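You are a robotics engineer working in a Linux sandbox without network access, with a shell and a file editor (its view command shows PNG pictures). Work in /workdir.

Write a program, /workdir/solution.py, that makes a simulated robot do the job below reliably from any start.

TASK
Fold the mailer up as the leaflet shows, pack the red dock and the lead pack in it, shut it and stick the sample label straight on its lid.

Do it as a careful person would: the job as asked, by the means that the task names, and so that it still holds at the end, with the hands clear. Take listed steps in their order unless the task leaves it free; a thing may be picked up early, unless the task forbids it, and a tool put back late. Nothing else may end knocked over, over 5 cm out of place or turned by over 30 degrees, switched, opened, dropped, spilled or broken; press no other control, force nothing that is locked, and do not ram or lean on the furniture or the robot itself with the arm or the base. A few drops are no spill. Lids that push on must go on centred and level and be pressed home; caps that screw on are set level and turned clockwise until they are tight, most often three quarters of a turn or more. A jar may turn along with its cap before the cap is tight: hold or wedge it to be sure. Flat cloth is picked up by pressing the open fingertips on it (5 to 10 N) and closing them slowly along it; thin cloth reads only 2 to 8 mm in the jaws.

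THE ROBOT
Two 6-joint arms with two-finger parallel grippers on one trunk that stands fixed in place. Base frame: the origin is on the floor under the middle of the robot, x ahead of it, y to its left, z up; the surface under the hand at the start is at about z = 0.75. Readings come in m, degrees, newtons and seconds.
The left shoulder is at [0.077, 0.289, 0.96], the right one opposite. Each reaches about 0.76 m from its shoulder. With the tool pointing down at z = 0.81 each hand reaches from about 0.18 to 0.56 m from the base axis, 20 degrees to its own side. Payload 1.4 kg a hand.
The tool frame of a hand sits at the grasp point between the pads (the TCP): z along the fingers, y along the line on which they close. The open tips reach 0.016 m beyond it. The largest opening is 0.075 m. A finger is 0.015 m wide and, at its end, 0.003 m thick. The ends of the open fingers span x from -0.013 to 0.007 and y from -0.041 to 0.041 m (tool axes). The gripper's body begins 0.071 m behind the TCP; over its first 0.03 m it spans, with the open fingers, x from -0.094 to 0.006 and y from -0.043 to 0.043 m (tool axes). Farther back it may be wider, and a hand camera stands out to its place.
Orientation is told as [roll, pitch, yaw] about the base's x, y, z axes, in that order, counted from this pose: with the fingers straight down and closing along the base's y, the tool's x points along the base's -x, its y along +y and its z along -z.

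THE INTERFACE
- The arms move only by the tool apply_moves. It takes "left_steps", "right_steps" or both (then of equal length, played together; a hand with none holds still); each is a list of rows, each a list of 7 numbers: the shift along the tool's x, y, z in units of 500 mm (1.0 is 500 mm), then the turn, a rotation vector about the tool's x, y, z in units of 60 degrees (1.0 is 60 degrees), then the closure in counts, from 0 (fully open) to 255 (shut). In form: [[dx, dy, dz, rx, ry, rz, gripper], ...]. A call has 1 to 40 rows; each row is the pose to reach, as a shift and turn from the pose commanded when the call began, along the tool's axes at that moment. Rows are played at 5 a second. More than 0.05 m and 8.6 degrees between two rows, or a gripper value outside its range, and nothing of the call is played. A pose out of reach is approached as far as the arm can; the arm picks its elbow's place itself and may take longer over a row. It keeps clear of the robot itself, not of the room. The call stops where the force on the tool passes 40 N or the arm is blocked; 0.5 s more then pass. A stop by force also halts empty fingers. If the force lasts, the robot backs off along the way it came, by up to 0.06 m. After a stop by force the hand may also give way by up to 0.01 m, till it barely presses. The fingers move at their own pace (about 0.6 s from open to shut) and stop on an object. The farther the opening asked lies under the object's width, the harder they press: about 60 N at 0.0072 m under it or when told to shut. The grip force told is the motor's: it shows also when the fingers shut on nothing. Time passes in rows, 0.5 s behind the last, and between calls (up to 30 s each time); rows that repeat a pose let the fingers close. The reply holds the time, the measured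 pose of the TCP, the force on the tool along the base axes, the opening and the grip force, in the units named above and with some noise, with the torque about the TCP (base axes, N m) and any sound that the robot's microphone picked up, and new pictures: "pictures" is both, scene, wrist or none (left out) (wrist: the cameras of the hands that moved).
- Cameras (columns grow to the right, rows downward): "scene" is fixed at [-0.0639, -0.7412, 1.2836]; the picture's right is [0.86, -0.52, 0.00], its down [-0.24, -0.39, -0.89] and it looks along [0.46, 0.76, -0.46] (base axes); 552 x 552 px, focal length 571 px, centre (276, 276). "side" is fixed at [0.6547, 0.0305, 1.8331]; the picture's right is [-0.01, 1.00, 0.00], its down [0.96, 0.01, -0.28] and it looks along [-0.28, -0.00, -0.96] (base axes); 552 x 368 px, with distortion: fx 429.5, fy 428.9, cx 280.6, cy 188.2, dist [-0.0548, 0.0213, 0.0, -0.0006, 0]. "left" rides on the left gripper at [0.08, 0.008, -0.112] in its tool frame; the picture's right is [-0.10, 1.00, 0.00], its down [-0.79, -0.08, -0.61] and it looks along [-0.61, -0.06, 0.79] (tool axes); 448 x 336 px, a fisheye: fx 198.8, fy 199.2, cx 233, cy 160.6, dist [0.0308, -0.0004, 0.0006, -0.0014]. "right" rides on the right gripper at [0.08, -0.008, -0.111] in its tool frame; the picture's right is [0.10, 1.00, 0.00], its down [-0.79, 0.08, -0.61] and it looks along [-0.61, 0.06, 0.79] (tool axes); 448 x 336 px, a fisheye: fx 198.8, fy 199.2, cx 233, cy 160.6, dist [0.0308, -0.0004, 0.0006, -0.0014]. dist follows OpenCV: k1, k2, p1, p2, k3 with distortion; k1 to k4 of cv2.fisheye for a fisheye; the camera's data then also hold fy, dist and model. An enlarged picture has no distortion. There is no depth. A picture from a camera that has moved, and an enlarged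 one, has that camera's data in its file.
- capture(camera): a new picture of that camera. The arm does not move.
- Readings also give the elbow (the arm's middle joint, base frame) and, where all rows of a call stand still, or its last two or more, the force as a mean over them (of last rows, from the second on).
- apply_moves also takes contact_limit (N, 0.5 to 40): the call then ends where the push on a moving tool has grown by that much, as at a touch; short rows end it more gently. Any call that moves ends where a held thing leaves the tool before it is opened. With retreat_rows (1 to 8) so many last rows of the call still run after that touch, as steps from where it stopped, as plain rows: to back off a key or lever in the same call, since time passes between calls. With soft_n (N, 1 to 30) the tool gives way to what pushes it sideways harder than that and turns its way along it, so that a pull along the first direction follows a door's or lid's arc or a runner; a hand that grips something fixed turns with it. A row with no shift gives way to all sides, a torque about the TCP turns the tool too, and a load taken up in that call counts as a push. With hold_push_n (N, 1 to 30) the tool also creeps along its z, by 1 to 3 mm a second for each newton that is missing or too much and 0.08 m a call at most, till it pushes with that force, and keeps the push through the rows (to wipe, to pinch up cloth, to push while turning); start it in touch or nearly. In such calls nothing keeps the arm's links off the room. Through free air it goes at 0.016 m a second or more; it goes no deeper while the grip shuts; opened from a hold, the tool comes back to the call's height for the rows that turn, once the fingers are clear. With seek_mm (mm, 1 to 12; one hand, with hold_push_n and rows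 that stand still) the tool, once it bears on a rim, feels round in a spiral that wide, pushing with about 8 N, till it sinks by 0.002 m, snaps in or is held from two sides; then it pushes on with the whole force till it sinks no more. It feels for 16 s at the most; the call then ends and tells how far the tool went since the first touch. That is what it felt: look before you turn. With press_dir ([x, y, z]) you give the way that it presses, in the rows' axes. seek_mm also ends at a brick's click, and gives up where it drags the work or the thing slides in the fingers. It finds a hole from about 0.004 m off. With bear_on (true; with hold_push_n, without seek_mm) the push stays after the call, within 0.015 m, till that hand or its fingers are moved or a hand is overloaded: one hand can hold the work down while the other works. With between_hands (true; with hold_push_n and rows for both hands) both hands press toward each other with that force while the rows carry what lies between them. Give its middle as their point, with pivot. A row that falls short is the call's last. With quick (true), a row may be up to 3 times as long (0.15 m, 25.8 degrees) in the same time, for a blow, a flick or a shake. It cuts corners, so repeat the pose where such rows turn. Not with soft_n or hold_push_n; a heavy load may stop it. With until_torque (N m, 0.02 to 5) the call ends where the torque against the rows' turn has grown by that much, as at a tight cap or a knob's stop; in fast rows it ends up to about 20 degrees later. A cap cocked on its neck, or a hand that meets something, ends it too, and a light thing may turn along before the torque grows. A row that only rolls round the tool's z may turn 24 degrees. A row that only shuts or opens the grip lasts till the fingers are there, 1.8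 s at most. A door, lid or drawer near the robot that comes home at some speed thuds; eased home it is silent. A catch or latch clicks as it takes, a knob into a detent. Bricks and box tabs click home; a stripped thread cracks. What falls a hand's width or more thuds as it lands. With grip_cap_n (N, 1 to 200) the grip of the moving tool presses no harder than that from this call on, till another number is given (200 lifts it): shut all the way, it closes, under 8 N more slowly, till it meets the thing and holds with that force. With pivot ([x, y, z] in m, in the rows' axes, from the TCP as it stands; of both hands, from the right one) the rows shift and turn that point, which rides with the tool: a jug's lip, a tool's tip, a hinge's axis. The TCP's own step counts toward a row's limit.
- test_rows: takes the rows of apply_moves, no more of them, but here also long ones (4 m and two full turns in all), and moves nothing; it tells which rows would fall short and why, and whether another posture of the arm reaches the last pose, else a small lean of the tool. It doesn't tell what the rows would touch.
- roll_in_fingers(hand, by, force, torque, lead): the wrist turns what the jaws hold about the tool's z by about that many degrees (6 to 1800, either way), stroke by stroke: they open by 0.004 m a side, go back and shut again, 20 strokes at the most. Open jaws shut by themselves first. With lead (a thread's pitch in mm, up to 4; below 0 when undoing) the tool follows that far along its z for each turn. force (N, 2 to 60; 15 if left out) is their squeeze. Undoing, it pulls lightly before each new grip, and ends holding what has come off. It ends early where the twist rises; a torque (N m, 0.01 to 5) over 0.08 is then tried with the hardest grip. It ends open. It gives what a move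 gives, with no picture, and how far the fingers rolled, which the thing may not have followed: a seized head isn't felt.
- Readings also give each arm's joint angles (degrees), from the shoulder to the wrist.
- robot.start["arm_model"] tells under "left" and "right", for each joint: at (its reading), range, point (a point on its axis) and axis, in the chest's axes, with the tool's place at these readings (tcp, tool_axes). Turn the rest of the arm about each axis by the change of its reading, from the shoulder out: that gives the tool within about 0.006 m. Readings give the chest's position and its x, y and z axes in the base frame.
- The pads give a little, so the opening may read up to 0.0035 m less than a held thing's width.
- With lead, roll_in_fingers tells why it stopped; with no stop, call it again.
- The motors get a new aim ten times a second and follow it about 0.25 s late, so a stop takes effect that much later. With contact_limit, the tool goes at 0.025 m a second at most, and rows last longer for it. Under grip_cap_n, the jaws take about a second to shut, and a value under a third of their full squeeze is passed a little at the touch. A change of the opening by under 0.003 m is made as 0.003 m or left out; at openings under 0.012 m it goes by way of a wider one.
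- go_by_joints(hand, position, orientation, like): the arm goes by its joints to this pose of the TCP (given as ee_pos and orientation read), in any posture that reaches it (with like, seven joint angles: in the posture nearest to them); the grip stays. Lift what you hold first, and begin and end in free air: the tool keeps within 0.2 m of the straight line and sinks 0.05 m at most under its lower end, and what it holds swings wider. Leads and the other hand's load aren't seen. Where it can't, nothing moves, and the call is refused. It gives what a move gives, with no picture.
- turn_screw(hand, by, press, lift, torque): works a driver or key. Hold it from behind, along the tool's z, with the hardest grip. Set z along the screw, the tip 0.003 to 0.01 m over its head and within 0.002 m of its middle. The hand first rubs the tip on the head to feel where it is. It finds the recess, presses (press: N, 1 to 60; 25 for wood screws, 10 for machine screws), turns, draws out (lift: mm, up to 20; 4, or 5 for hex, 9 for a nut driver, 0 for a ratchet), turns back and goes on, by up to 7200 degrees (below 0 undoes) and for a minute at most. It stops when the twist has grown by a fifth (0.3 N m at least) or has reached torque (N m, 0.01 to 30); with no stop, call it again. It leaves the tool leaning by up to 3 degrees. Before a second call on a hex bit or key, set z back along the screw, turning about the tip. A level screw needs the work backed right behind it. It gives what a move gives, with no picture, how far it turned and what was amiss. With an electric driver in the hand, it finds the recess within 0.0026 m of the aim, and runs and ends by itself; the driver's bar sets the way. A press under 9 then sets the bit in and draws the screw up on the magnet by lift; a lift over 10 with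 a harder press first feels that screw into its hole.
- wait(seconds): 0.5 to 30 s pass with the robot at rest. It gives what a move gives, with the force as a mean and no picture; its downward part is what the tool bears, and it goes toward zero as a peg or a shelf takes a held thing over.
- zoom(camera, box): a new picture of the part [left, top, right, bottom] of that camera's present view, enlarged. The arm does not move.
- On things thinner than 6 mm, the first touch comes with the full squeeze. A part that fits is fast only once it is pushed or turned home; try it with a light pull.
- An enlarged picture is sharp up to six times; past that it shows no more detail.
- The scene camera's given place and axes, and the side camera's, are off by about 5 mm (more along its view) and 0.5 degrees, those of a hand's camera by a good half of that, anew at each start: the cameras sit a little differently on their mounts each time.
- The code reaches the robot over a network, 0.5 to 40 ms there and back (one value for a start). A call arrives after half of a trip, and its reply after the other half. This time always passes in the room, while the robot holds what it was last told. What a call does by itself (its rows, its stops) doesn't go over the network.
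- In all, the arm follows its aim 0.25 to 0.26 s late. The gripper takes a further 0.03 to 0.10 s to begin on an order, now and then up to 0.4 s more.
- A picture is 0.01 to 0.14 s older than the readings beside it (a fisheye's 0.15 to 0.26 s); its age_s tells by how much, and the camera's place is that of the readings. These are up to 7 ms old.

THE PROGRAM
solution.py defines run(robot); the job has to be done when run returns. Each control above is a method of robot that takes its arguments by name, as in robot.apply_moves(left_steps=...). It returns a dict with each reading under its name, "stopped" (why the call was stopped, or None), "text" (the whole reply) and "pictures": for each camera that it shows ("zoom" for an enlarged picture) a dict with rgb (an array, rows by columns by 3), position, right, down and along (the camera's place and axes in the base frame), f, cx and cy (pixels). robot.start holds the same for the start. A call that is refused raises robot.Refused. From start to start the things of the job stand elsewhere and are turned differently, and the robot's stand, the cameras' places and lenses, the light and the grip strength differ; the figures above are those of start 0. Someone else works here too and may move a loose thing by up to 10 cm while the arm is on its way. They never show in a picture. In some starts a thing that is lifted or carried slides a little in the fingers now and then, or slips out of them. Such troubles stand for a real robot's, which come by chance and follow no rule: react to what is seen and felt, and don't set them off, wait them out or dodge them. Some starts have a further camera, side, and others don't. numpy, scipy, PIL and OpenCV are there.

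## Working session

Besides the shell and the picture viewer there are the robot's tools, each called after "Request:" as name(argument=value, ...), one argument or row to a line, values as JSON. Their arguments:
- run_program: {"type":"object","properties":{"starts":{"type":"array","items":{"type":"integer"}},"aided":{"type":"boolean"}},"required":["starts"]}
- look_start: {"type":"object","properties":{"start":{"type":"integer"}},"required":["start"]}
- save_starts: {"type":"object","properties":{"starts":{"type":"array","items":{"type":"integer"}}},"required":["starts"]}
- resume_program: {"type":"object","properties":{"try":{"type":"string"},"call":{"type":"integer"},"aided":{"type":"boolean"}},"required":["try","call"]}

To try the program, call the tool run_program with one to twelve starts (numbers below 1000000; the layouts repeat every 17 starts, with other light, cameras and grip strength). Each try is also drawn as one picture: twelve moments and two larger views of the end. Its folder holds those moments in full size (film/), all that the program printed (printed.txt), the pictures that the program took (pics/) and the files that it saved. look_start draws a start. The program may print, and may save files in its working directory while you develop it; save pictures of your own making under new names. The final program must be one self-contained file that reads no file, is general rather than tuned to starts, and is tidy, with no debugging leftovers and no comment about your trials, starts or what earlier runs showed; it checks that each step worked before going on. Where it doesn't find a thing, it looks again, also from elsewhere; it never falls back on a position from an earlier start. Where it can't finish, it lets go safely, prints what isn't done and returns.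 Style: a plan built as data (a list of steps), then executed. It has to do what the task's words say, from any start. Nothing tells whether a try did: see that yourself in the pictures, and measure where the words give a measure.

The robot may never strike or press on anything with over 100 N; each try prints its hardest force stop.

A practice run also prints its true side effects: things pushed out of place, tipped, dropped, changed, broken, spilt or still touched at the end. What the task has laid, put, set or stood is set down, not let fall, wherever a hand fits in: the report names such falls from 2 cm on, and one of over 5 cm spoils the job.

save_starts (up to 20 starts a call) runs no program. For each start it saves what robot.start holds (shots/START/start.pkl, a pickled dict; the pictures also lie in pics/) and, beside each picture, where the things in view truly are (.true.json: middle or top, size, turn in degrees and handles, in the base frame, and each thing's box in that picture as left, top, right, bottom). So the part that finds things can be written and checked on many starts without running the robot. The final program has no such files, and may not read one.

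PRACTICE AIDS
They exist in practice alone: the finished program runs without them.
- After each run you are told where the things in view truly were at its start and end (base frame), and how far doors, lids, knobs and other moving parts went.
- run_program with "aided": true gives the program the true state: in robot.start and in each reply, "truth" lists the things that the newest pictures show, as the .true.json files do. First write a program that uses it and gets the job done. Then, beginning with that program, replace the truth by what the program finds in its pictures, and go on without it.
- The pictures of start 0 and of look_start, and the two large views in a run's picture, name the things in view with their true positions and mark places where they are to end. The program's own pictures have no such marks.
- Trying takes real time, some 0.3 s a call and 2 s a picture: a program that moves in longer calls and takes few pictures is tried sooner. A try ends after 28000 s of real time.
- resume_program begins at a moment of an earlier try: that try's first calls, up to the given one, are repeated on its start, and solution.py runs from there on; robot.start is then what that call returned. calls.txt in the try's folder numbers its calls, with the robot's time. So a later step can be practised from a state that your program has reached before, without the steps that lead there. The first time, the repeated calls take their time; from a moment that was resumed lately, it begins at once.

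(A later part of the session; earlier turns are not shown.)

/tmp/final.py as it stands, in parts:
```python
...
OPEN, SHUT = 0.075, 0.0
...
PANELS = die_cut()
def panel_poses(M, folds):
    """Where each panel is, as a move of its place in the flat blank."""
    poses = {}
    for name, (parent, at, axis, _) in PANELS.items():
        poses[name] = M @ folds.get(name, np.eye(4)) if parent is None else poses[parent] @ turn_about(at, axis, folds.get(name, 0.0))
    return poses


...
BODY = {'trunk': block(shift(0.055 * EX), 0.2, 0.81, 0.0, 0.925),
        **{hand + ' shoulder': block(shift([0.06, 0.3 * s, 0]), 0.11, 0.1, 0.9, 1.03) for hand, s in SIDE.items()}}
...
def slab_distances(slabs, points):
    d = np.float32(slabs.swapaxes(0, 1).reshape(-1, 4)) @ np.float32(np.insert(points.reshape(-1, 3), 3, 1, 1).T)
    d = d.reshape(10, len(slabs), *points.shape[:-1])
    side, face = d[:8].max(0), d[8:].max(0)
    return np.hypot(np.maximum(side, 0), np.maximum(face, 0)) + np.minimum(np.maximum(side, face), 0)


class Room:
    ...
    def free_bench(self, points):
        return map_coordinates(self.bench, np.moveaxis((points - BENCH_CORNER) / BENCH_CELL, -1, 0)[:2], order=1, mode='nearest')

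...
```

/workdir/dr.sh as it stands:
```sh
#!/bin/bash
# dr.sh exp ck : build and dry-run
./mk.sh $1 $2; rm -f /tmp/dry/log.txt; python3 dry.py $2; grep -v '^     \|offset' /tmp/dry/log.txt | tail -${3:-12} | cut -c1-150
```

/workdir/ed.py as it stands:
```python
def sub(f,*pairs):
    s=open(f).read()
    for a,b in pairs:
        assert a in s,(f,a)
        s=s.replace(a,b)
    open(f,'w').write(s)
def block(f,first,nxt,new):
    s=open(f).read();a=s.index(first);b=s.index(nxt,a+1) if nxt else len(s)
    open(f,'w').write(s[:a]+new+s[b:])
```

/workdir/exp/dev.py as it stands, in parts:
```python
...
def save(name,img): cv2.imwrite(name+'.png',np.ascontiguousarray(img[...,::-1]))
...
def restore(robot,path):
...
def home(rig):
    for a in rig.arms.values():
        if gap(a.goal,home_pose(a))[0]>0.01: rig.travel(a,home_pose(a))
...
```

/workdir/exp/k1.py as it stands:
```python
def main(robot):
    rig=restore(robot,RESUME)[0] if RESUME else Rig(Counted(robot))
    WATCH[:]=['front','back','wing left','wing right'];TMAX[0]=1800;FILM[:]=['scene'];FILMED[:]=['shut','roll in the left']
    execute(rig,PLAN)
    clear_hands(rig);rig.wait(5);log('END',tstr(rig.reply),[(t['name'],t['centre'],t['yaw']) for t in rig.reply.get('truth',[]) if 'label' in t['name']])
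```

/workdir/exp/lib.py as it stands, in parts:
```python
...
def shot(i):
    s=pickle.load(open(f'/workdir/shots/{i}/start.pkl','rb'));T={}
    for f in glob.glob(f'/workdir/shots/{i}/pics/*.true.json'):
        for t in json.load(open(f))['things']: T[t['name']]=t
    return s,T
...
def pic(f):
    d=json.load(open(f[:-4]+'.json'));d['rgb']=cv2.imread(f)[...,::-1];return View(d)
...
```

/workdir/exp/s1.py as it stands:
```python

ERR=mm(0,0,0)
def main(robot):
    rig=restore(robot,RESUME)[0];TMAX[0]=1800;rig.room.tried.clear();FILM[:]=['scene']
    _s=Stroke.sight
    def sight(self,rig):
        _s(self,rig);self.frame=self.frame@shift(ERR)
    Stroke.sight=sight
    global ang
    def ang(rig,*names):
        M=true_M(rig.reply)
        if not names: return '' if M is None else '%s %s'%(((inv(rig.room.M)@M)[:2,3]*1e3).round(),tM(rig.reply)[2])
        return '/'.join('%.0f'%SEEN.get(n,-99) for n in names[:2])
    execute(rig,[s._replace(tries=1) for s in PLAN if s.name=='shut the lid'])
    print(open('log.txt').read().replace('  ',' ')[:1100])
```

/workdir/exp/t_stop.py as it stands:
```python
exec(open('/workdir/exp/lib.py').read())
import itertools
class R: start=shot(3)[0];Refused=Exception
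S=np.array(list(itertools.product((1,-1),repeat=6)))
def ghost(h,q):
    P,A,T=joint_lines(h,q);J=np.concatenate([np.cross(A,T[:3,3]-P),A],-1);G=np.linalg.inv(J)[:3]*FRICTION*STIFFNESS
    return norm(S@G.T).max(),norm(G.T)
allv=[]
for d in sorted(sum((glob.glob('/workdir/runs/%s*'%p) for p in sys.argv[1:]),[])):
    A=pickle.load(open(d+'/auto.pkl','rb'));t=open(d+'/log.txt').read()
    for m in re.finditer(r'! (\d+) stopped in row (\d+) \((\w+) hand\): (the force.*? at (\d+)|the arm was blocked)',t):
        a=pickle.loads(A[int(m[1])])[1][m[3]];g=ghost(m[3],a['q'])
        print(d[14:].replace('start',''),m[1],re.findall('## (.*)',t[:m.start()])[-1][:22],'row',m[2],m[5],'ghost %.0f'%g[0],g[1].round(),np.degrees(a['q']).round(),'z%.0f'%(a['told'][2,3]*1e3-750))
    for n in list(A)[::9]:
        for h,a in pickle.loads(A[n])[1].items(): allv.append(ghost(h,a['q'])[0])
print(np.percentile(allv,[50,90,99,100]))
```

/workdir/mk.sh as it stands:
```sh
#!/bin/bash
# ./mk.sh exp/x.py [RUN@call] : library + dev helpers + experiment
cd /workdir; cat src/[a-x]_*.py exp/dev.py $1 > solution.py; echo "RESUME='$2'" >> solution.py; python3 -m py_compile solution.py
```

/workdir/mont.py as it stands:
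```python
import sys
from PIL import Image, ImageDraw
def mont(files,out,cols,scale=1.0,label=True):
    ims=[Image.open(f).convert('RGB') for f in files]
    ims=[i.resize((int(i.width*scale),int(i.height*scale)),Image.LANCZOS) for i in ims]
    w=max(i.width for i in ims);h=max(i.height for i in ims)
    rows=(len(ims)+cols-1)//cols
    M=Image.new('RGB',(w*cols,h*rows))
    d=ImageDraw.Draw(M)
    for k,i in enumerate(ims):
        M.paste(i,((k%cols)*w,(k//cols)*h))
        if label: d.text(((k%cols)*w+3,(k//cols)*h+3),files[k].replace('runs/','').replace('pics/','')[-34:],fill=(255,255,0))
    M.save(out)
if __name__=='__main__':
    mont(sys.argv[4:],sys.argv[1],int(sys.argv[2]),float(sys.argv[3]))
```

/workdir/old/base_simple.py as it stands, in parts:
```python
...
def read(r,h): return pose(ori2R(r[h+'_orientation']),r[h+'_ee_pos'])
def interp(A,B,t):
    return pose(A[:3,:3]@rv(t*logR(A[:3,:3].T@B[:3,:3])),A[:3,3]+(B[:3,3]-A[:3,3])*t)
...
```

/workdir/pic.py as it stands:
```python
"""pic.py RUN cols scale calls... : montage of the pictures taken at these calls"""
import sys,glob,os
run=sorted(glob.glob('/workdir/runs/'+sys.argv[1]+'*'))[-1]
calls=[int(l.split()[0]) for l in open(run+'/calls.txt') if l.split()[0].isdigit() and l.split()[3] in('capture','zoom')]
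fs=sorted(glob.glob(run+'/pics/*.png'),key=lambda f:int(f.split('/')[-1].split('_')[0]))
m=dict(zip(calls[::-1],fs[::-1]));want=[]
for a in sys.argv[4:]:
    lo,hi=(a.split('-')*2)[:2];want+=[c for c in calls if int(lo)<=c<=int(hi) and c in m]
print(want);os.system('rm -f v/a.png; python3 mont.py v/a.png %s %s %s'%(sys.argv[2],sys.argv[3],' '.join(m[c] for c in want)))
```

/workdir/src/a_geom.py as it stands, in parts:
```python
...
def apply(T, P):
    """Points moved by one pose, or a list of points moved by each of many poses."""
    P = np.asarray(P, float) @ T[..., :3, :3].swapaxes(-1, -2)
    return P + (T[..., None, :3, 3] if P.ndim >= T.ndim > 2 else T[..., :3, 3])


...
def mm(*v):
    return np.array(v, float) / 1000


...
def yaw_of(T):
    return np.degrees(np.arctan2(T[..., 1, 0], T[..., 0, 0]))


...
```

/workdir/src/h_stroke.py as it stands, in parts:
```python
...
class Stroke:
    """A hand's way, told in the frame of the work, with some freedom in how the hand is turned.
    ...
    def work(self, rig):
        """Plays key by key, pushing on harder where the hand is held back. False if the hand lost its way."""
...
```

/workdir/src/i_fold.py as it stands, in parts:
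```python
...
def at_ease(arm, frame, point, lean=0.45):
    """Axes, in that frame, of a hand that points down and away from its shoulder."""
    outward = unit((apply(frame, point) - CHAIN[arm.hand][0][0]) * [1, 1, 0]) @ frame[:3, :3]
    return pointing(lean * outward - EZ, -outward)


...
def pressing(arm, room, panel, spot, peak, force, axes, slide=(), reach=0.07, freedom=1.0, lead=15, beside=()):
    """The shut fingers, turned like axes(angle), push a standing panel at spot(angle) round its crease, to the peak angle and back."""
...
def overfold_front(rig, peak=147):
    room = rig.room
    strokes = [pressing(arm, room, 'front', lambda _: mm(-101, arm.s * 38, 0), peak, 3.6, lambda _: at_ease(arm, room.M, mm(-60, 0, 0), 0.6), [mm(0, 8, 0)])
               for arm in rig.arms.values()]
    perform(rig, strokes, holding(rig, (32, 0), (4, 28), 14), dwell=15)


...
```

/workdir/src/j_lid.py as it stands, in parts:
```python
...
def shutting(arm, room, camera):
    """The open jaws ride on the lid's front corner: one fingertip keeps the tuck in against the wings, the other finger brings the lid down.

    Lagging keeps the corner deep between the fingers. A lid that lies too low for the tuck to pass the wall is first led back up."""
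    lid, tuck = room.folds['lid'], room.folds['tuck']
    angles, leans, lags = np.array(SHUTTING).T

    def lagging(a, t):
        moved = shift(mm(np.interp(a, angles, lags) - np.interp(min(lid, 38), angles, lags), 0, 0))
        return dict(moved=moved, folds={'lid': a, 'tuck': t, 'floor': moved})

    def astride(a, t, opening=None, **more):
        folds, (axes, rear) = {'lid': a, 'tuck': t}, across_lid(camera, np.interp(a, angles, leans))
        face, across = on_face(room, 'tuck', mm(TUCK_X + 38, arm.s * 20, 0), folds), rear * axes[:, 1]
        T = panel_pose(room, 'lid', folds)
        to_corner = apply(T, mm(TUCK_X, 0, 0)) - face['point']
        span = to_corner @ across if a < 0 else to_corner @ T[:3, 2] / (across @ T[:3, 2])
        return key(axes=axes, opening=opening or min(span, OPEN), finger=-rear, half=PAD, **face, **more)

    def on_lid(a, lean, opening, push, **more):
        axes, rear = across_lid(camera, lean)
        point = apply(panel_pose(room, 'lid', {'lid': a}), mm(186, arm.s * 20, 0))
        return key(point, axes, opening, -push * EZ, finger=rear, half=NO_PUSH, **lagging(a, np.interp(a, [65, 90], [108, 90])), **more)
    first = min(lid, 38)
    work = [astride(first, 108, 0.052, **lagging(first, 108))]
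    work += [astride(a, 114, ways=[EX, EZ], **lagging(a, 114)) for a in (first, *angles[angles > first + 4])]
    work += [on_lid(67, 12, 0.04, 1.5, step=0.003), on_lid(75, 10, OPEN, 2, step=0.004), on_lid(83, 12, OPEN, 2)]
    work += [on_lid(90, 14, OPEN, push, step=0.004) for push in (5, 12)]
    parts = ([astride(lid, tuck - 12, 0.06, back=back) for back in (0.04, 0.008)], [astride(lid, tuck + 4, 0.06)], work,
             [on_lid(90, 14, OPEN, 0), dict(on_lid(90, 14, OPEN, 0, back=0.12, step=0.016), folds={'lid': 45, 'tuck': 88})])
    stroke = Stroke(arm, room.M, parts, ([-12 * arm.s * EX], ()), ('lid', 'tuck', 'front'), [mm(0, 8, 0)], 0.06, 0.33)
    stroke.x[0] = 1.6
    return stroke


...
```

```bash
cd /workdir && PYTHONPATH=. python3 - <<'E'
from ed import *
sub('src/i_fold.py',("""    strokes = [pressing(arm, room, 'front', lambda _: mm(-101, arm.s * 38, 0), peak, 3.6, lambda _: at_ease(arm, room.M, mm(-60, 0, 0), 0.6), [mm(0, 8, 0)])
               for arm in rig.arms.values()]""","""    strokes = [pressing(arm, room, 'front', lambda angle: mm(np.interp(angle, [28, 42], [-111, -101]), arm.s * 38, 0), peak, 3.6,
                        lambda _: at_ease(arm, room.M, mm(-60, 0, 0), 0.6), [mm(0, 8, 0)]) for arm in rig.arms.values()]"""))
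sub('src/j_lid.py',("""    parts = ([astride(lid, tuck - 12, 0.06, back=back) for back in (0.04, 0.008)], [astride(lid, tuck + 4, 0.06)], work,
             [on_lid(90, 14, OPEN, 0), dict(on_lid(90, 14, OPEN, 0, back=0.12, step=0.016), folds={'lid': 45, 'tuck': 88})])
    stroke = Stroke(arm, room.M, parts, (""","""    if lid > 72:
        parts = [on_lid(75, 10, OPEN, 0, back=back) for back in (0.06, 0.025)], [], work[-3:]
    else:
        parts = [astride(lid, tuck - 12, 0.06, back=back) for back in (0.04, 0.008)], [astride(lid, tuck + 4, 0.06)], work
    leaving = [on_lid(90, 14, OPEN, 0), dict(on_lid(90, 14, OPEN, 0, back=0.12, step=0.016), folds={'lid': 45, 'tuck': 88})]
    stroke = Stroke(arm, room.M, (*parts, leaving), ("""),
("A lid that lies too low for the tuck to pass the wall is first led back up.","A lid that lies too low for the tuck to pass the wall is first led back up;\n    one whose tuck is in already is only pressed home."))
E
./dr.sh exp/s1.py 098_start92@586 | tail -5 | cut -c1-150; sed -n '/^def kinked_wings/,/^def pinching/p;/^def fold_ear/,/^def rolling/p' src/i_fold.py
```

```text
dry ok, t=15 
## shut the lid
   plan left 0.0 [ 0.  -0.1]
== @599 t15 q0.00/0 back=90 BEL=90 BER=90 front=90 FEL=90 FER=90 IL=90 IR=90 lid=90 OL=90 OR=90 TL=90 TR=90 tuck=88 WL=90 WR=90 M 412 115 6
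def kinked_wings(rig):
    """The arms on whose side the wing has a kink, else both."""
    return [arm for arm in rig.arms.values() if rig.room.folds['wing ' + arm.hand] > 2.8] or list(rig.arms.values())


def scoop_wing(rig, arms, peak=70):
    room = rig.room
    strokes = [stroke for arm in arms for wing in ['wing ' + arm.hand] for stroke in
               scooping(arm, room, wing, mm(174, arm.s * 128.1, 0), -arm.s * EY, arc([wing], room.folds[wing], peak, 1.7), [mm(3, 0, 0)])]
    perform(rig, strokes, holding(rig, (155, 15)))


def raise_front(rig, peak=90):
    """Where the front edge is out of reach, a wing is lifted first, as a handle to move the blank by."""
    room = rig.room
    moments = arc(['front'], room.folds['front'], peak, 2.8)
    strokes = [stroke for arm in rig.arms.values()
               for stroke in scooping(arm, room, 'front', mm(-LID_X, arm.s * 36, 0), EX, moments, [mm(0, 8, 0)])]
    try:
        perform(rig, strokes, holding(rig, (12, 0)))
    except NoRoom:
        scoop_wing(rig, kinked_wings(rig))


def lift_wing(rig):
    """Lifts the wing on the side that has more room for raising the back wall."""
    room, choices = rig.room, []
    if room.wing_arm and not room.carried:
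        return scoop_wing(rig, [rig.arms[room.wing_arm]])
    for arm in kinked_wings(rig):
        later = copy.copy(room)
        later.folds = {**room.folds, 'wing ' + arm.hand: 36}
        strokes = back_strokes(arm, later)
        M, lowest, staying = best_place(later, strokes, best_of(strokes, later).tight)
        better = lowest + 2 + 3 * room.carried < staying and room.carried < 2
        choices.append((lowest + 2 if better else staying, better, M, arm))
    _, better, M, arm = min(choices, key=lambda choice: choice[0])
    if better:
        carry(rig, M)
    else:
        room.wing_arm = arm.hand
        scoop_wing(rig, [arm])


def kink_side(rig, side):
    room, s, creases = rig.room, SIDE[side], ['top ' + side, 'inner ' + side]
    moments = [(dict(zip(creases, folds)), 0, push, lift) for folds, push, lift in [((6, 6), 5.6, 0.6), ((13, 13), 5.6, 1.1), ((15, 24), 6.2, 1.4), ((14, 40), 5.5, 1.2)]]
    strokes = [stroke for x in (-24, 24) for stroke in
               scooping(rig.arms[side], room, creases[1], mm(x, s * 211.6, 0), -s * EY, moments, [mm(3, 0, 0)])]
    perform(rig, strokes, holding(rig, (0, 15), (5, 20)))


def pinching(arm, room, panel, point, inward, moments, turn, ending=None, first=None, opening=0.024):
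def fold_ear(rig, end, side, peak=152):
    """The ear is pushed low down and with the very tips, which leaves its wall standing."""
    room, s, arm, ear = rig.room, SIDE[side], rig.arms[side], end + ' ear ' + side
    strokes = []

    def spot(angle):
        raised = 31 * np.sin(np.radians(angle)) * np.cos(np.radians(room.folds['back']))
        return mm(max(74 - raised, 65) if end == 'back' else -66, s * np.interp(angle, [-20, 20], [118, 112]), 0)
    for swing in (-1, 0, 1):
        def axes(angle):
            fingers, toward = unit([0.2, -s * np.interp(angle, [20, 110], [0.9 if end == 'back' else 0.4, 0.3]), -1]), panel_pose(room, ear, {ear: angle})[:3, 2]
            fingers += max(0, np.interp(angle, [0, 60], [0.1, 0.42]) - fingers @ toward) * toward
            return pointing(fingers, rot(EZ, swing * np.interp(angle, [30, 140], [20, 70])) @ -EX)
        strokes.append(pressing(arm, room, ear, spot, peak, 0.45, axes, reach=0.025, freedom=0.5, lead=11))
    perform(rig, strokes, holding(rig, (0, 30), (5, 15), 14), dwell=8)


def righting(arm, room, end):
    """Pressing an ear down on the floor stands its wall upright."""
    ear, spot, strokes = end + ' ear ' + arm.hand, mm(112 if end == 'back' else -112, arm.s * 95, 0.8), []
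    for camera in (EY, -EY):
        def at(angle, **more):
            axes = pointing(at_ease(arm, room.M, spot * [0.3, 0.8, 0], 0.25)[:, 2], camera)
            return key(apply(panel_pose(room, ear, {end: angle}), spot), axes, half=NO_PUSH, folds={end: angle}, **more)
        parts = ([at(room.folds[end], back=0.045), at(room.folds[end], back=0.01)], [], [at(92, push=-4.5 * EZ, step=0.003)],
                 [at(85), at(85, back=0.045)])
        strokes.append(Stroke(arm, room.M, parts, ([12 * EX, 8 * EY, 20 * EZ], ()), (ear,)))
    return strokes


def right_wall(rig, end):
    perform_alone(rig, [stroke for arm in rig.arms.values() for stroke in righting(arm, rig.room, end)], dwell=8)


def tip_back(rig):
    """The fingers lie across the front wall's top edge and bring it down."""
    room, strokes = rig.room, []
    tilts = blend(room.folds['floor'], np.eye(4), [0, 0.3, 0.6, 0.9])
    for arm in rig.arms.values():
        for camera in (EX, -EX):
            def at(D, height, **more):
                edge = apply(panel_pose(room, 'front', {'floor': D}), mm(-LID_X, 45 * arm.s, 0))
                return key(edge + height * EZ, pointing([0.6, -0.55 * arm.s, -0.55], camera), back=-0.022, half=NO_PUSH, folds={'floor': D}, **more)
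            parts = [at(tilts[0], 0.06), at(tilts[0], 0.035)], [], [at(D, 0.01) for D in tilts], [at(np.eye(4), 0.07)]
            strokes.append(Stroke(arm, room.M, parts, (np.diag([7, 7, 12]), ()), NAMES, reach=0.07))
    try:
        play_alone(rig, best_of(strokes, room))
    finally:
        del room.folds['floor']


def from_above(room, panel, spot, camera, lean, folds=None):
    """The part of a key that puts a standing panel between the pads, leaning in its plane."""
    T = panel_pose(room, panel, folds)
    along = unit(np.cross(EZ, T[:3, 2]))
    along *= np.sign(along @ camera)
    return dict(point=apply(T, spot), axes=pointing(along * (along @ lean) - unit(EZ - T[2, 2] * T[:3, 2]), along), half=NO_PUSH, folds=folds)


def handles(rig):
    """The raised panels that a hand can move the mailer by."""
    return [(arm, panel, spot) for arm in rig.arms.values()
            for panel, spot, least in (('front', mm(-96, arm.s * 28, 0.8), 35), ('wing ' + arm.hand, mm(170, arm.s * 104, 0.8), 26))
            if not arm.load and rig.room.folds[panel] > least and rig.room.folds['lid' if panel == 'front' else 'back'] < 15]


def carry(rig, M):
    """Slides the mailer to another place, or as far toward it as a hand reaches."""
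    room = rig.room
    room.carried += 1
    for share in (1, 0.6, 0.3):
        moves, strokes = blend(np.eye(4), inv(room.M) @ M, [share / 2, share]), []
        for arm, panel, spot in handles(rig):
            crease = PANELS[panel][2]
            for camera in (crease, -crease):
                pads = from_above(room, panel, spot, camera, at_ease(arm, room.M, spot, 0.3)[:, 2])
                there = dict(pads, moved=moves[-1], folds={'floor': moves[-1]})
                parts = ([key(opening=0.024, back=back, **pads) for back in (0.06, 0.0)], [key(**pads)] * 4,
                         [key(ways=[EX, EY], **dict(pads, moved=D, folds={'floor': D})) for D in moves],
                         [key(**there)] + [key(opening=0.024, back=back, step=0.01, **there) for back in (0.0, 0.0, 0.06)])
                strokes.append(Stroke(arm, room.M, parts, ([15 * panel_pose(room, panel)[:3, 2]], ()), (panel,), reach=0.04))
        if (stroke := best_of(strokes, room)).tight < 0.85:
            break
    play_alone(rig, stroke)
    room.M = room.M @ moves[-1]


def best_place(room, strokes, tight, also=(), leeway=1.0):
    """Where the mailer lies free and one of the strokes has room, and also one of each further list, near where both hands work at ease.

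    Gives that place, its cost, and the cost of staying so tight."""
    rim = placed_edges(all_poses(np.eye(4), room.folds), slice(None, None, 2))[0]
    fixtures, middle, scale = np.array([BODY['trunk'], *room.things.values()]), [0.375, 0, 0], leeway * np.array([0.04, 0.05, 8])
    here = (np.r_[room.M[:2, 3], yaw_of(room.M)] - middle) / scale

    def place(X):
        return flat_pose(*(middle + scale * X[..., :3]).T)

    def from_things(X):
        return slab_distances(fixtures, apply(place(X), rim[None])).min((0, 2))
    apart_here = from_things(here[None])[0]

    def cramped(stroke, X, choices):
        return 20 * stroke.tightness(choices, room, moves=place(X) @ inv(room.M)).max(0) ** 2

    def lying(X):
        on_way = [from_things(here + t * (X - here)) + max(0.022 - apart_here - 0.025 * t, 0) for t in (0.15, 0.3, 0.5, 0.75)]
        apart = np.min([from_things(X), *on_way], 0)
        from_edge = room.free_bench(apply(place(X), rim[None, rim[:, 2] < 0.03])).min(1)
        lacking = np.maximum([(0.022 - apart) / 0.008, (0.01 - apart) / 0.002, (0.018 - from_edge) / 0.005], 0)
        further = sum(np.min([cramped(stroke, X, np.tile(stroke.x, (len(X), 1))) for stroke in group], 0) for group in also)
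        return (lacking ** 2).sum(0) + (X ** 2).sum(1) + further
    first, found = search(lying, 3, here / 2, count=20, rounds=4, spread=1.5)[1], []
    for stroke in strokes:
        def cost(X):
            return lying(X[:, :3]) + cramped(stroke, X, X[:, 3:]) + 10 * X[:, 3:] ** 2 @ stroke.price
        found.append(search(cost, 3 + stroke.size, np.r_[first, np.zeros(stroke.size)], count=24, rounds=6))
    lowest, x = min(found, key=lambda result: result[0])
    log('   place', round(lowest, 1), round(lying(here[None])[0], 1), round(tight, 2), place(x)[:2, 3], round(yaw_of(place(x))))  # DEV
    return place(x), lowest, lying(here[None])[0] + 20 * tight ** 2


def make_room(rig, strokes, tight):
    """Moves the mailer to where the strokes are less tight. False if it lies well enough, or as well as it can."""
    if tight < (0.9 if rig.room.placed else 0.6) or rig.room.carried >= 2 or not handles(rig):
        return False
    M, lowest, staying = best_place(rig.room, strokes, tight if tight > 0.9 else min(stroke.tight for stroke in strokes))
    if better := lowest < staying - 1.5 and max(np.divide(gap(M, rig.room.M), (0.012, 4))) > 1:
        carry(rig, M)
    return better


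def side_folds(side, outer, rolled):
    top = max(12, rolled - 125)
    return {'outer ' + side: outer, 'top ' + side: top, 'inner ' + side: rolled - top}


# Lifting a side: the outer wall's angle, both upper creases', the hand's lean outward, the opening (mm), and the push inward and upward.
LIFTING = [(4, 60, 32, 0, 0.9, 1.6), (26, 56, 32, 0, 0.6, 1.2), (50, 54, 34, 30, 0.4, 0.8), (72, 54, 38, 64, 0.3, 0.2), (86, 60, 40, 64, 0.6, -0.8)]
# Rolling it in: both upper creases, the outer fingertip's height, the hand's lean outward and toward the robot, the opening, and the push.
ROLLING = [(73, 50, 32, 23, 58, 1.5, -1.6), (91, 49, 20, 24, 52, 1.8, -2), (112, 43, 10, 27, 46, 1.8, -2.2),
           (137, 30, 5, 31, 36, 1.6, -2.4), (157, 17, 0, 35, 26, 1.2, -2.4), (180, 16, 0, 36, 2, 1.2, -2)]
PALM = mm(5, 0, -76)


def rolling(arm, room, side):
```

```bash
cd /workdir && ls shots/16/pics | grep png | tr '\n' ' '; cat > exp/t_map.py <<'E'
exec(open('/workdir/exp/lib.py').read())
class R: start=shot(3)[0];Refused=Exception
def draw(room,extra=(),k=700):
    px=lambda p:np.int32(np.stack([(0.85-p[...,1])*k,(0.95-p[...,0])*k],-1))
    X,Y=np.meshgrid(0.95-np.arange(int(1.05*k))/k,0.85-np.arange(int(1.3*k))/k,indexing='ij')
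    P=np.stack([X,Y,0*X+0.76],-1);f=room.free_bench(P);im=np.full((*X.shape,3),255,np.uint8);im[f>0]=(170,200,255)
    for n,s in {**room.things,'trunk':BODY['trunk']}.items(): im[slab_distances(s[None],P)[0]<0]=(120,120,120) if n=='trunk' else (0,160,0)
    for M,col in [(room.M,(160,80,0)),*[(m,(255,0,0)) for m in extra]]:
        for n,T in panel_poses(M,room.folds).items(): cv2.polylines(im,[px(apply(T,PANELS[n][3]))],True,col,1)
    for s in (1,-1):
        for r in (.47,.61,.73): cv2.circle(im,tuple(map(int,px(np.array([.06,.3*s])))),int(r*k),(200,0,200) if s<0 else (0,150,150),1)
    return im
if __name__=='__main__':
    rig,_=restore(R,sys.argv[1]);save('/workdir/v/m',draw(rig.room));print({n:((T[:2,3]*1e3).round(),round(yaw_of(T))) for n,T in rig.room.places.items()})
E
grep -m3 "^==\|TROUBLE" runs/081_start50/log.txt | cut -c1-100; n=$(grep -m1 "^==" runs/081_start50/log.txt | grep -o "@[0-9]*"); python3 exp/t_map.py 081_start50$n; rm -f v/a.png; python3 mont.py v/a.png 2 0.75 v/m.png shots/16/pics/000_scene.png
```

```text
000_left.png 000_right.png 000_scene.png 000_side.png TROUBLE a move fell short: out of reach
TROUBLE there is no room for both hands
== @59 t87 q0.57/1  M 251 360 34
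{'dock': (array([658., 215.]), 145)}
```

View /workdir/v/a.png

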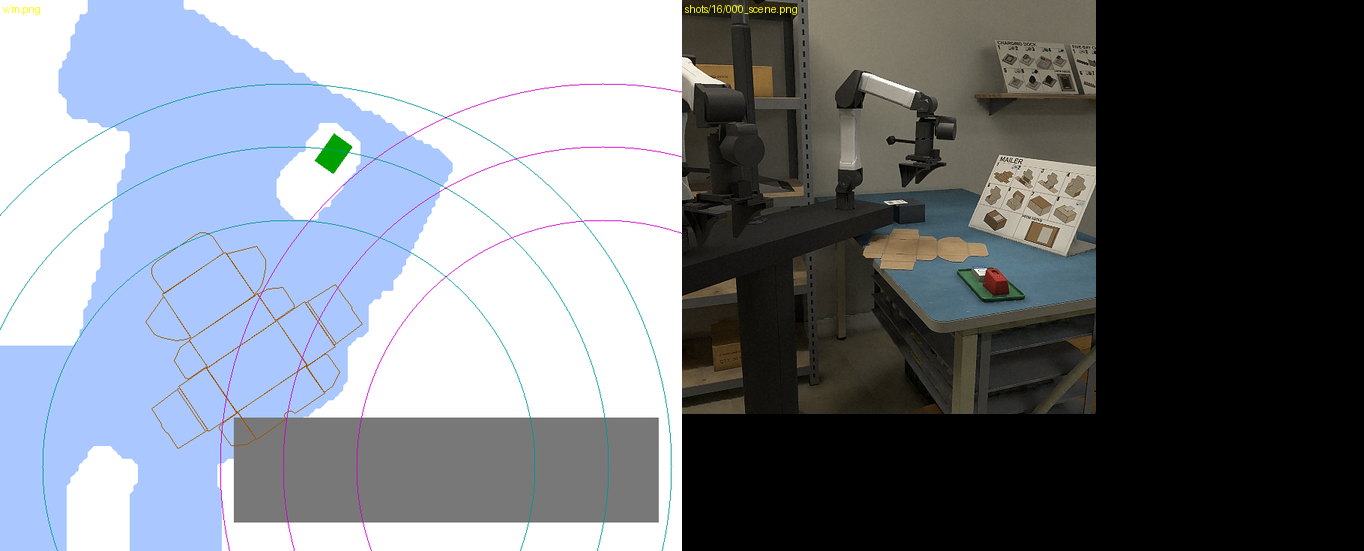

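```bash
cd /workdir
sed -i "s/FILMED\[:\]=\['shut','roll in the left'\]/FILMED[:]=['shut','roll in the right']/" exp/k1.py; ./dr.sh exp/k1.py 098_start100@109 | head -3 | cut -c1-200; ./mk.sh exp/k1.py
```

```text
dry ok, t=626 
## shut the lid
   plan right 0.03 [ 0.5 -0.1]
```

Request:
run_program(
  starts=[105,106,107,108,109,110,112,113,114,117,120,121],
  aided=true,
)

```text
start 105: the program ran to its end; ended at 1472 s after 834 calls; force stops 0; side effects: none; picture: runs/100_start105/film.png
truly, at the start (base frame, m): mailer middle [0.385, 0.051, 0.751], turned -93.0 degrees; red dock middle [0.487, -0.235, 0.778], turned 164.0 degrees; mailer inside top [0.389, 0.05, 0.752], turned -93.0 degrees; lead pack middle [0.457, -0.323, 0.764], turned 158.0 degrees; sample label middle [0.351, 0.412, 0.825], turned -112.0 degrees; mailer right wall top middle [0.377, -0.097, 0.751], turned to -0.0 degrees (shut 90.0, open 0.0); mailer right inner wall middle [0.375, -0.13, 0.751], turned to -0.0 degrees (shut 90.0, open 0.0); mailer right front ear middle [0.298, -0.046, 0.751], turned to -0.0 degrees (shut 90.0, open 0.0); mailer left front ear middle [0.31, 0.156, 0.751], turned to -0.0 degrees (shut 90.0, open 0.0); mailer front wall middle [0.303, 0.055, 0.751], turned to 0.0 degrees (shut 90.0, open 0.0); mailer right outer wall middle [0.379, -0.062, 0.751], turned to -0.0 degrees (shut 90.0, open 0.0); mailer left outer wall middle [0.391, 0.163, 0.751], turned to -0.0 degrees (shut 90.0, open 0.0); mailer left wall top middle [0.393, 0.198, 0.751], turned to -0.0 degrees (shut 90.0, open 0.0); mailer right back ear middle [0.461, -0.055, 0.751], turned to 0.0 degrees (shut 90.0, open 0.0); mailer left inner wall middle [0.395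, 0.231, 0.751], turned to -0.0 degrees (shut 90.0, open 0.0); mailer left back ear middle [0.472, 0.147, 0.751], turned to 0.0 degrees (shut 90.0, open 0.0)
truly, at the end (base frame, m): mailer middle [0.405, 0.006, 0.751], turned -107.0 degrees; red dock middle [0.416, 0.026, 0.776], turned 74.0 degrees; mailer inside top [0.409, 0.005, 0.752], turned -107.0 degrees; lead pack middle [0.401, -0.02, 0.762], turned 72.0 degrees; sample label middle [0.4, -0.006, 0.814], turned -107.0 degrees; label feeder middle [0.391, 0.396, 0.787], turned -112.0 degrees; mailer right wall top middle [0.382, -0.07, 0.815], turned to 90.6 degrees (shut 90.0, open 0.0); sample tray middle [0.473, -0.277, 0.756], turned 161.0 degrees; mailer right outer wall middle [0.382, -0.072, 0.783], turned to 89.6 degrees (shut 90.0, open 0.0); mailer left wall top middle [0.428, 0.081, 0.815], turned to 95.0 degrees (shut 90.0, open 0.0); mailer right front ear middle [0.355, -0.061, 0.782], turned to 89.5 degrees (shut 90.0, open 0.0); mailer left front ear middle [0.4, 0.089, 0.782], turned to 89.5 degrees (shut 90.0, open 0.0); mailer right inner wall middle [0.383, -0.067, 0.784], turned to 88.8 degrees (shut 90.0, open 0.0); mailer right lid wing middle [0.385, -0.062, 0.789], turned to 95.1 degrees (shut 90.0, open 0.0); mailer left outer wall middle [0.429, 0.083, 0.783], turned to 89.6 degrees (shut 90.0, open 0.0); mailer left inner wall middle [0.427, 0.078, 0.783], turned to 84.4 degrees (shut 90.0, open 0.0)
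truly, parts that move: mailer right wall top turns from 90 (shut) to 0 (open) degrees: -0 at the start, -1.7 to 90.9 on the way, 90.6 at the end; mailer right inner wall turns from 90 (shut) to 0 (open) degrees: -0 at the start, -0 to 139.5 on the way, 88.8 at the end; mailer right front ear turns from 90 (shut) to 0 (open) degrees: -0 at the start, -5.7 to 150.7 on the way, 89.5 at the end; mailer left front ear turns from 90 (shut) to 0 (open) degrees: -0 at the start, -5.7 to 152.7 on the way, 89.5 at the end; mailer front wall turns from 90 (shut) to 0 (open) degrees: 0 at the start, 0 to 140.8 on the way, 89.4 at the end; mailer right outer wall turns from 90 (shut) to 0 (open) degrees: -0 at the start, -0 to 90.4 on the way, 89.6 at the end; mailer left outer wall turns from 90 (shut) to 0 (open) degrees: -0 at the start, -0 to 125.3 on the way, 89.6 at the end; mailer left wall top turns from 90 (shut) to 0 (open) degrees: -0 at the start, -12 to 96.2 on the way, 95 at the end
While trying to roll in the left wall: the left hand lost its way.
While trying to roll in the left wall: the left hand lost its way.
While trying to kink the right flap: the right hand lost its way.

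start 106: the program ran to its end; ended at 1256 s after 698 calls; force stops 0; side effects: none; picture: runs/100_start106/film.png
truly, at the start (base frame, m): mailer middle [0.376, 0.038, 0.751], turned -108.0 degrees; red dock middle [0.389, -0.326, 0.778], turned 6.0 degrees; mailer inside top [0.38, 0.037, 0.752], turned -108.0 degrees; lead pack middle [0.385, -0.233, 0.764], turned 0.0 degrees; sample label middle [0.297, 0.415, 0.825], turned -99.0 degrees; mailer right inner wall middle [0.32, -0.134, 0.751], turned to -0.0 degrees (shut 90.0, open 0.0); mailer left front ear middle [0.331, 0.159, 0.751], turned to -0.0 degrees (shut 90.0, open 0.0); mailer right wall top middle [0.33, -0.102, 0.751], turned to -0.0 degrees (shut 90.0, open 0.0); mailer right outer wall middle [0.341, -0.069, 0.751], turned to -0.0 degrees (shut 90.0, open 0.0); mailer left outer wall middle [0.412, 0.145, 0.751], turned to -0.0 degrees (shut 90.0, open 0.0); mailer left wall top middle [0.423, 0.178, 0.751], turned to -0.0 degrees (shut 90.0, open 0.0); mailer left inner wall middle [0.433, 0.21, 0.751], turned to -0.0 degrees (shut 90.0, open 0.0); mailer right front ear middle [0.268, -0.032, 0.751], turned to -0.0 degrees (shut 90.0, open 0.0); mailer right back ear middle [0.422, -0.083, 0.751], turned to 0.0 degrees (shut 90.0, open 0.0); mailer front wall middle [0.298, 0.064, 0.751], turned to 0.0 degrees (shut 90.0, open 0.0); mailer left back ear middle [0.485, 0.108, 0.751], turned to 0.0 degrees (shut 90.0, open 0.0)
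truly, at the end (base frame, m): mailer middle [0.392, 0.016, 0.751], turned -105.0 degrees; mailer inside top [0.396, 0.015, 0.752], turned -105.0 degrees; lead pack middle [0.391, -0.009, 0.762], turned -106.0 degrees; sample label middle [0.381, 0.001, 0.814], turned -106.0 degrees; label feeder middle [0.339, 0.408, 0.787], turned -99.0 degrees; sample tray middle [0.387, -0.281, 0.756], turned 3.0 degrees; mailer right wall top middle [0.372, -0.061, 0.815], turned to 90.3 degrees (shut 90.0, open 0.0); mailer right outer wall middle [0.371, -0.063, 0.783], turned to 89.6 degrees (shut 90.0, open 0.0); mailer left wall top middle [0.412, 0.092, 0.815], turned to 94.9 degrees (shut 90.0, open 0.0); mailer right front ear middle [0.344, -0.053, 0.782], turned to 89.5 degrees (shut 90.0, open 0.0); mailer right inner wall middle [0.372, -0.058, 0.784], turned to 89.1 degrees (shut 90.0, open 0.0); mailer left front ear middle [0.384, 0.099, 0.782], turned to 89.5 degrees (shut 90.0, open 0.0); mailer right lid wing middle [0.374, -0.052, 0.789], turned to 96.9 degrees (shut 90.0, open 0.0); mailer right back ear middle [0.399, -0.068, 0.781], turned to 89.5 degrees (shut 90.0, open 0.0); mailer left outer wall middle [0.412, 0.094, 0.783], turned to 89.6 degrees (shut 90.0, open 0.0); mailer left inner wall middle [0.411, 0.089, 0.783], turned to 84.5 degrees (shut 90.0, open 0.0)
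truly, parts that move: mailer right inner wall turns from 90 (shut) to 0 (open) degrees: -0 at the start, -0 to 140.2 on the way, 89.1 at the end; mailer left front ear turns from 90 (shut) to 0 (open) degrees: -0 at the start, -5.3 to 148.1 on the way, 89.5 at the end; mailer right wall top turns from 90 (shut) to 0 (open) degrees: -0 at the start, -0 to 90.5 on the way, 90.3 at the end; mailer right outer wall turns from 90 (shut) to 0 (open) degrees: -0 at the start, -0 to 90.4 on the way, 89.6 at the end; mailer left outer wall turns from 90 (shut) to 0 (open) degrees: -0 at the start, -0 to 92.1 on the way, 89.6 at the end; mailer left wall top turns from 90 (shut) to 0 (open) degrees: -0 at the start, -1.7 to 96.2 on the way, 94.9 at the end; mailer left inner wall turns from 90 (shut) to 0 (open) degrees: -0 at the start, -0 to 130.3 on the way, 84.5 at the end; mailer right front ear turns from 90 (shut) to 0 (open) degrees: -0 at the start, -5.3 to 153.7 on the way, 89.5 at the end

start 107: the program ran to its end; ended at 1460 s after 835 calls; force stops 1, the hardest at 44 N; side effects: none; picture: runs/100_start107/film.png
truly, at the start (base frame, m): mailer middle [0.398, 0.147, 0.751], turned -76.0 degrees; red dock middle [0.532, -0.17, 0.779], turned -2.0 degrees; mailer inside top [0.402, 0.148, 0.752], turned -76.0 degrees; lead pack middle [0.539, -0.077, 0.765], turned -8.0 degrees; sample label middle [0.276, 0.476, 0.825], turned -60.0 degrees; mailer left front ear middle [0.296, 0.225, 0.751], turned to -0.0 degrees (shut 90.0, open 0.0); mailer left wall top middle [0.364, 0.29, 0.751], turned to -0.0 degrees (shut 90.0, open 0.0); mailer left outer wall middle [0.372, 0.256, 0.751], turned to -0.0 degrees (shut 90.0, open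 0.0); mailer left inner wall middle [0.356, 0.322, 0.751], turned to -0.0 degrees (shut 90.0, open 0.0); mailer front wall middle [0.318, 0.127, 0.751], turned to -0.0 degrees (shut 90.0, open 0.0); mailer left back ear middle [0.454, 0.264, 0.751], turned to -0.0 degrees (shut 90.0, open 0.0); label feeder middle [0.313, 0.498, 0.787], turned -60.0 degrees; mailer back wall middle [0.479, 0.166, 0.751], turned to 0.0 degrees (shut 90.0, open 0.0); mailer right front ear middle [0.343, 0.03, 0.751], turned to -0.0 degrees (shut 90.0, open 0.0); mailer left lid wing middle [0.536, 0.279, 0.751], turned to 0.0 degrees (shut 90.0, open 0.0); mailer right outer wall middle [0.425, 0.037, 0.751], turned to 0.1 degrees (shut 90.0, open 0.0)
truly, at the end (base frame, m): sample label middle [0.382, 0.033, 0.814], turned -68.0 degrees; mailer left wall top middle [0.351, 0.127, 0.815], turned to 90.3 degrees (shut 90.0, open 0.0); mailer left outer wall middle [0.35, 0.129, 0.783], turned to 89.6 degrees (shut 90.0, open 0.0); mailer left front ear middle [0.324, 0.117, 0.782], turned to 89.5 degrees (shut 90.0, open 0.0); mailer left inner wall middle [0.352, 0.124, 0.784], turned to 89.1 degrees (shut 90.0, open 0.0); mailer left lid wing middle [0.355, 0.118, 0.789], turned to 98.3 degrees (shut 90.0, open 0.0); label feeder middle [0.314, 0.498, 0.787], turned -60.0 degrees; mailer lid middle [0.378, 0.053, 0.813], turned to 91.5 degrees (shut 90.0, open 0.0); mailer front wall middle [0.33, 0.035, 0.783], turned to 89.4 degrees (shut 90.0, open 0.0); mailer tuck flap middle [0.332, 0.036, 0.782], turned to 88.1 degrees (shut 90.0, open 0.0); mailer back wall middle [0.426, 0.07, 0.783], turned to 90.9 degrees (shut 90.0, open 0.0); mailer right wall top middle [0.405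, -0.021, 0.815], turned to 95.0 degrees (shut 90.0, open 0.0); mailer right front ear middle [0.378, -0.031, 0.782], turned to 89.5 degrees (shut 90.0, open 0.0); sample tray middle [0.502, -0.148, 0.756], turned 15.0 degrees; mailer right outer wall middle [0.406, -0.023, 0.783], turned to 89.6 degrees (shut 90.0, open 0.0); mailer right inner wall middle [0.404, -0.018, 0.783], turned to 84.3 degrees (shut 90.0, open 0.0)
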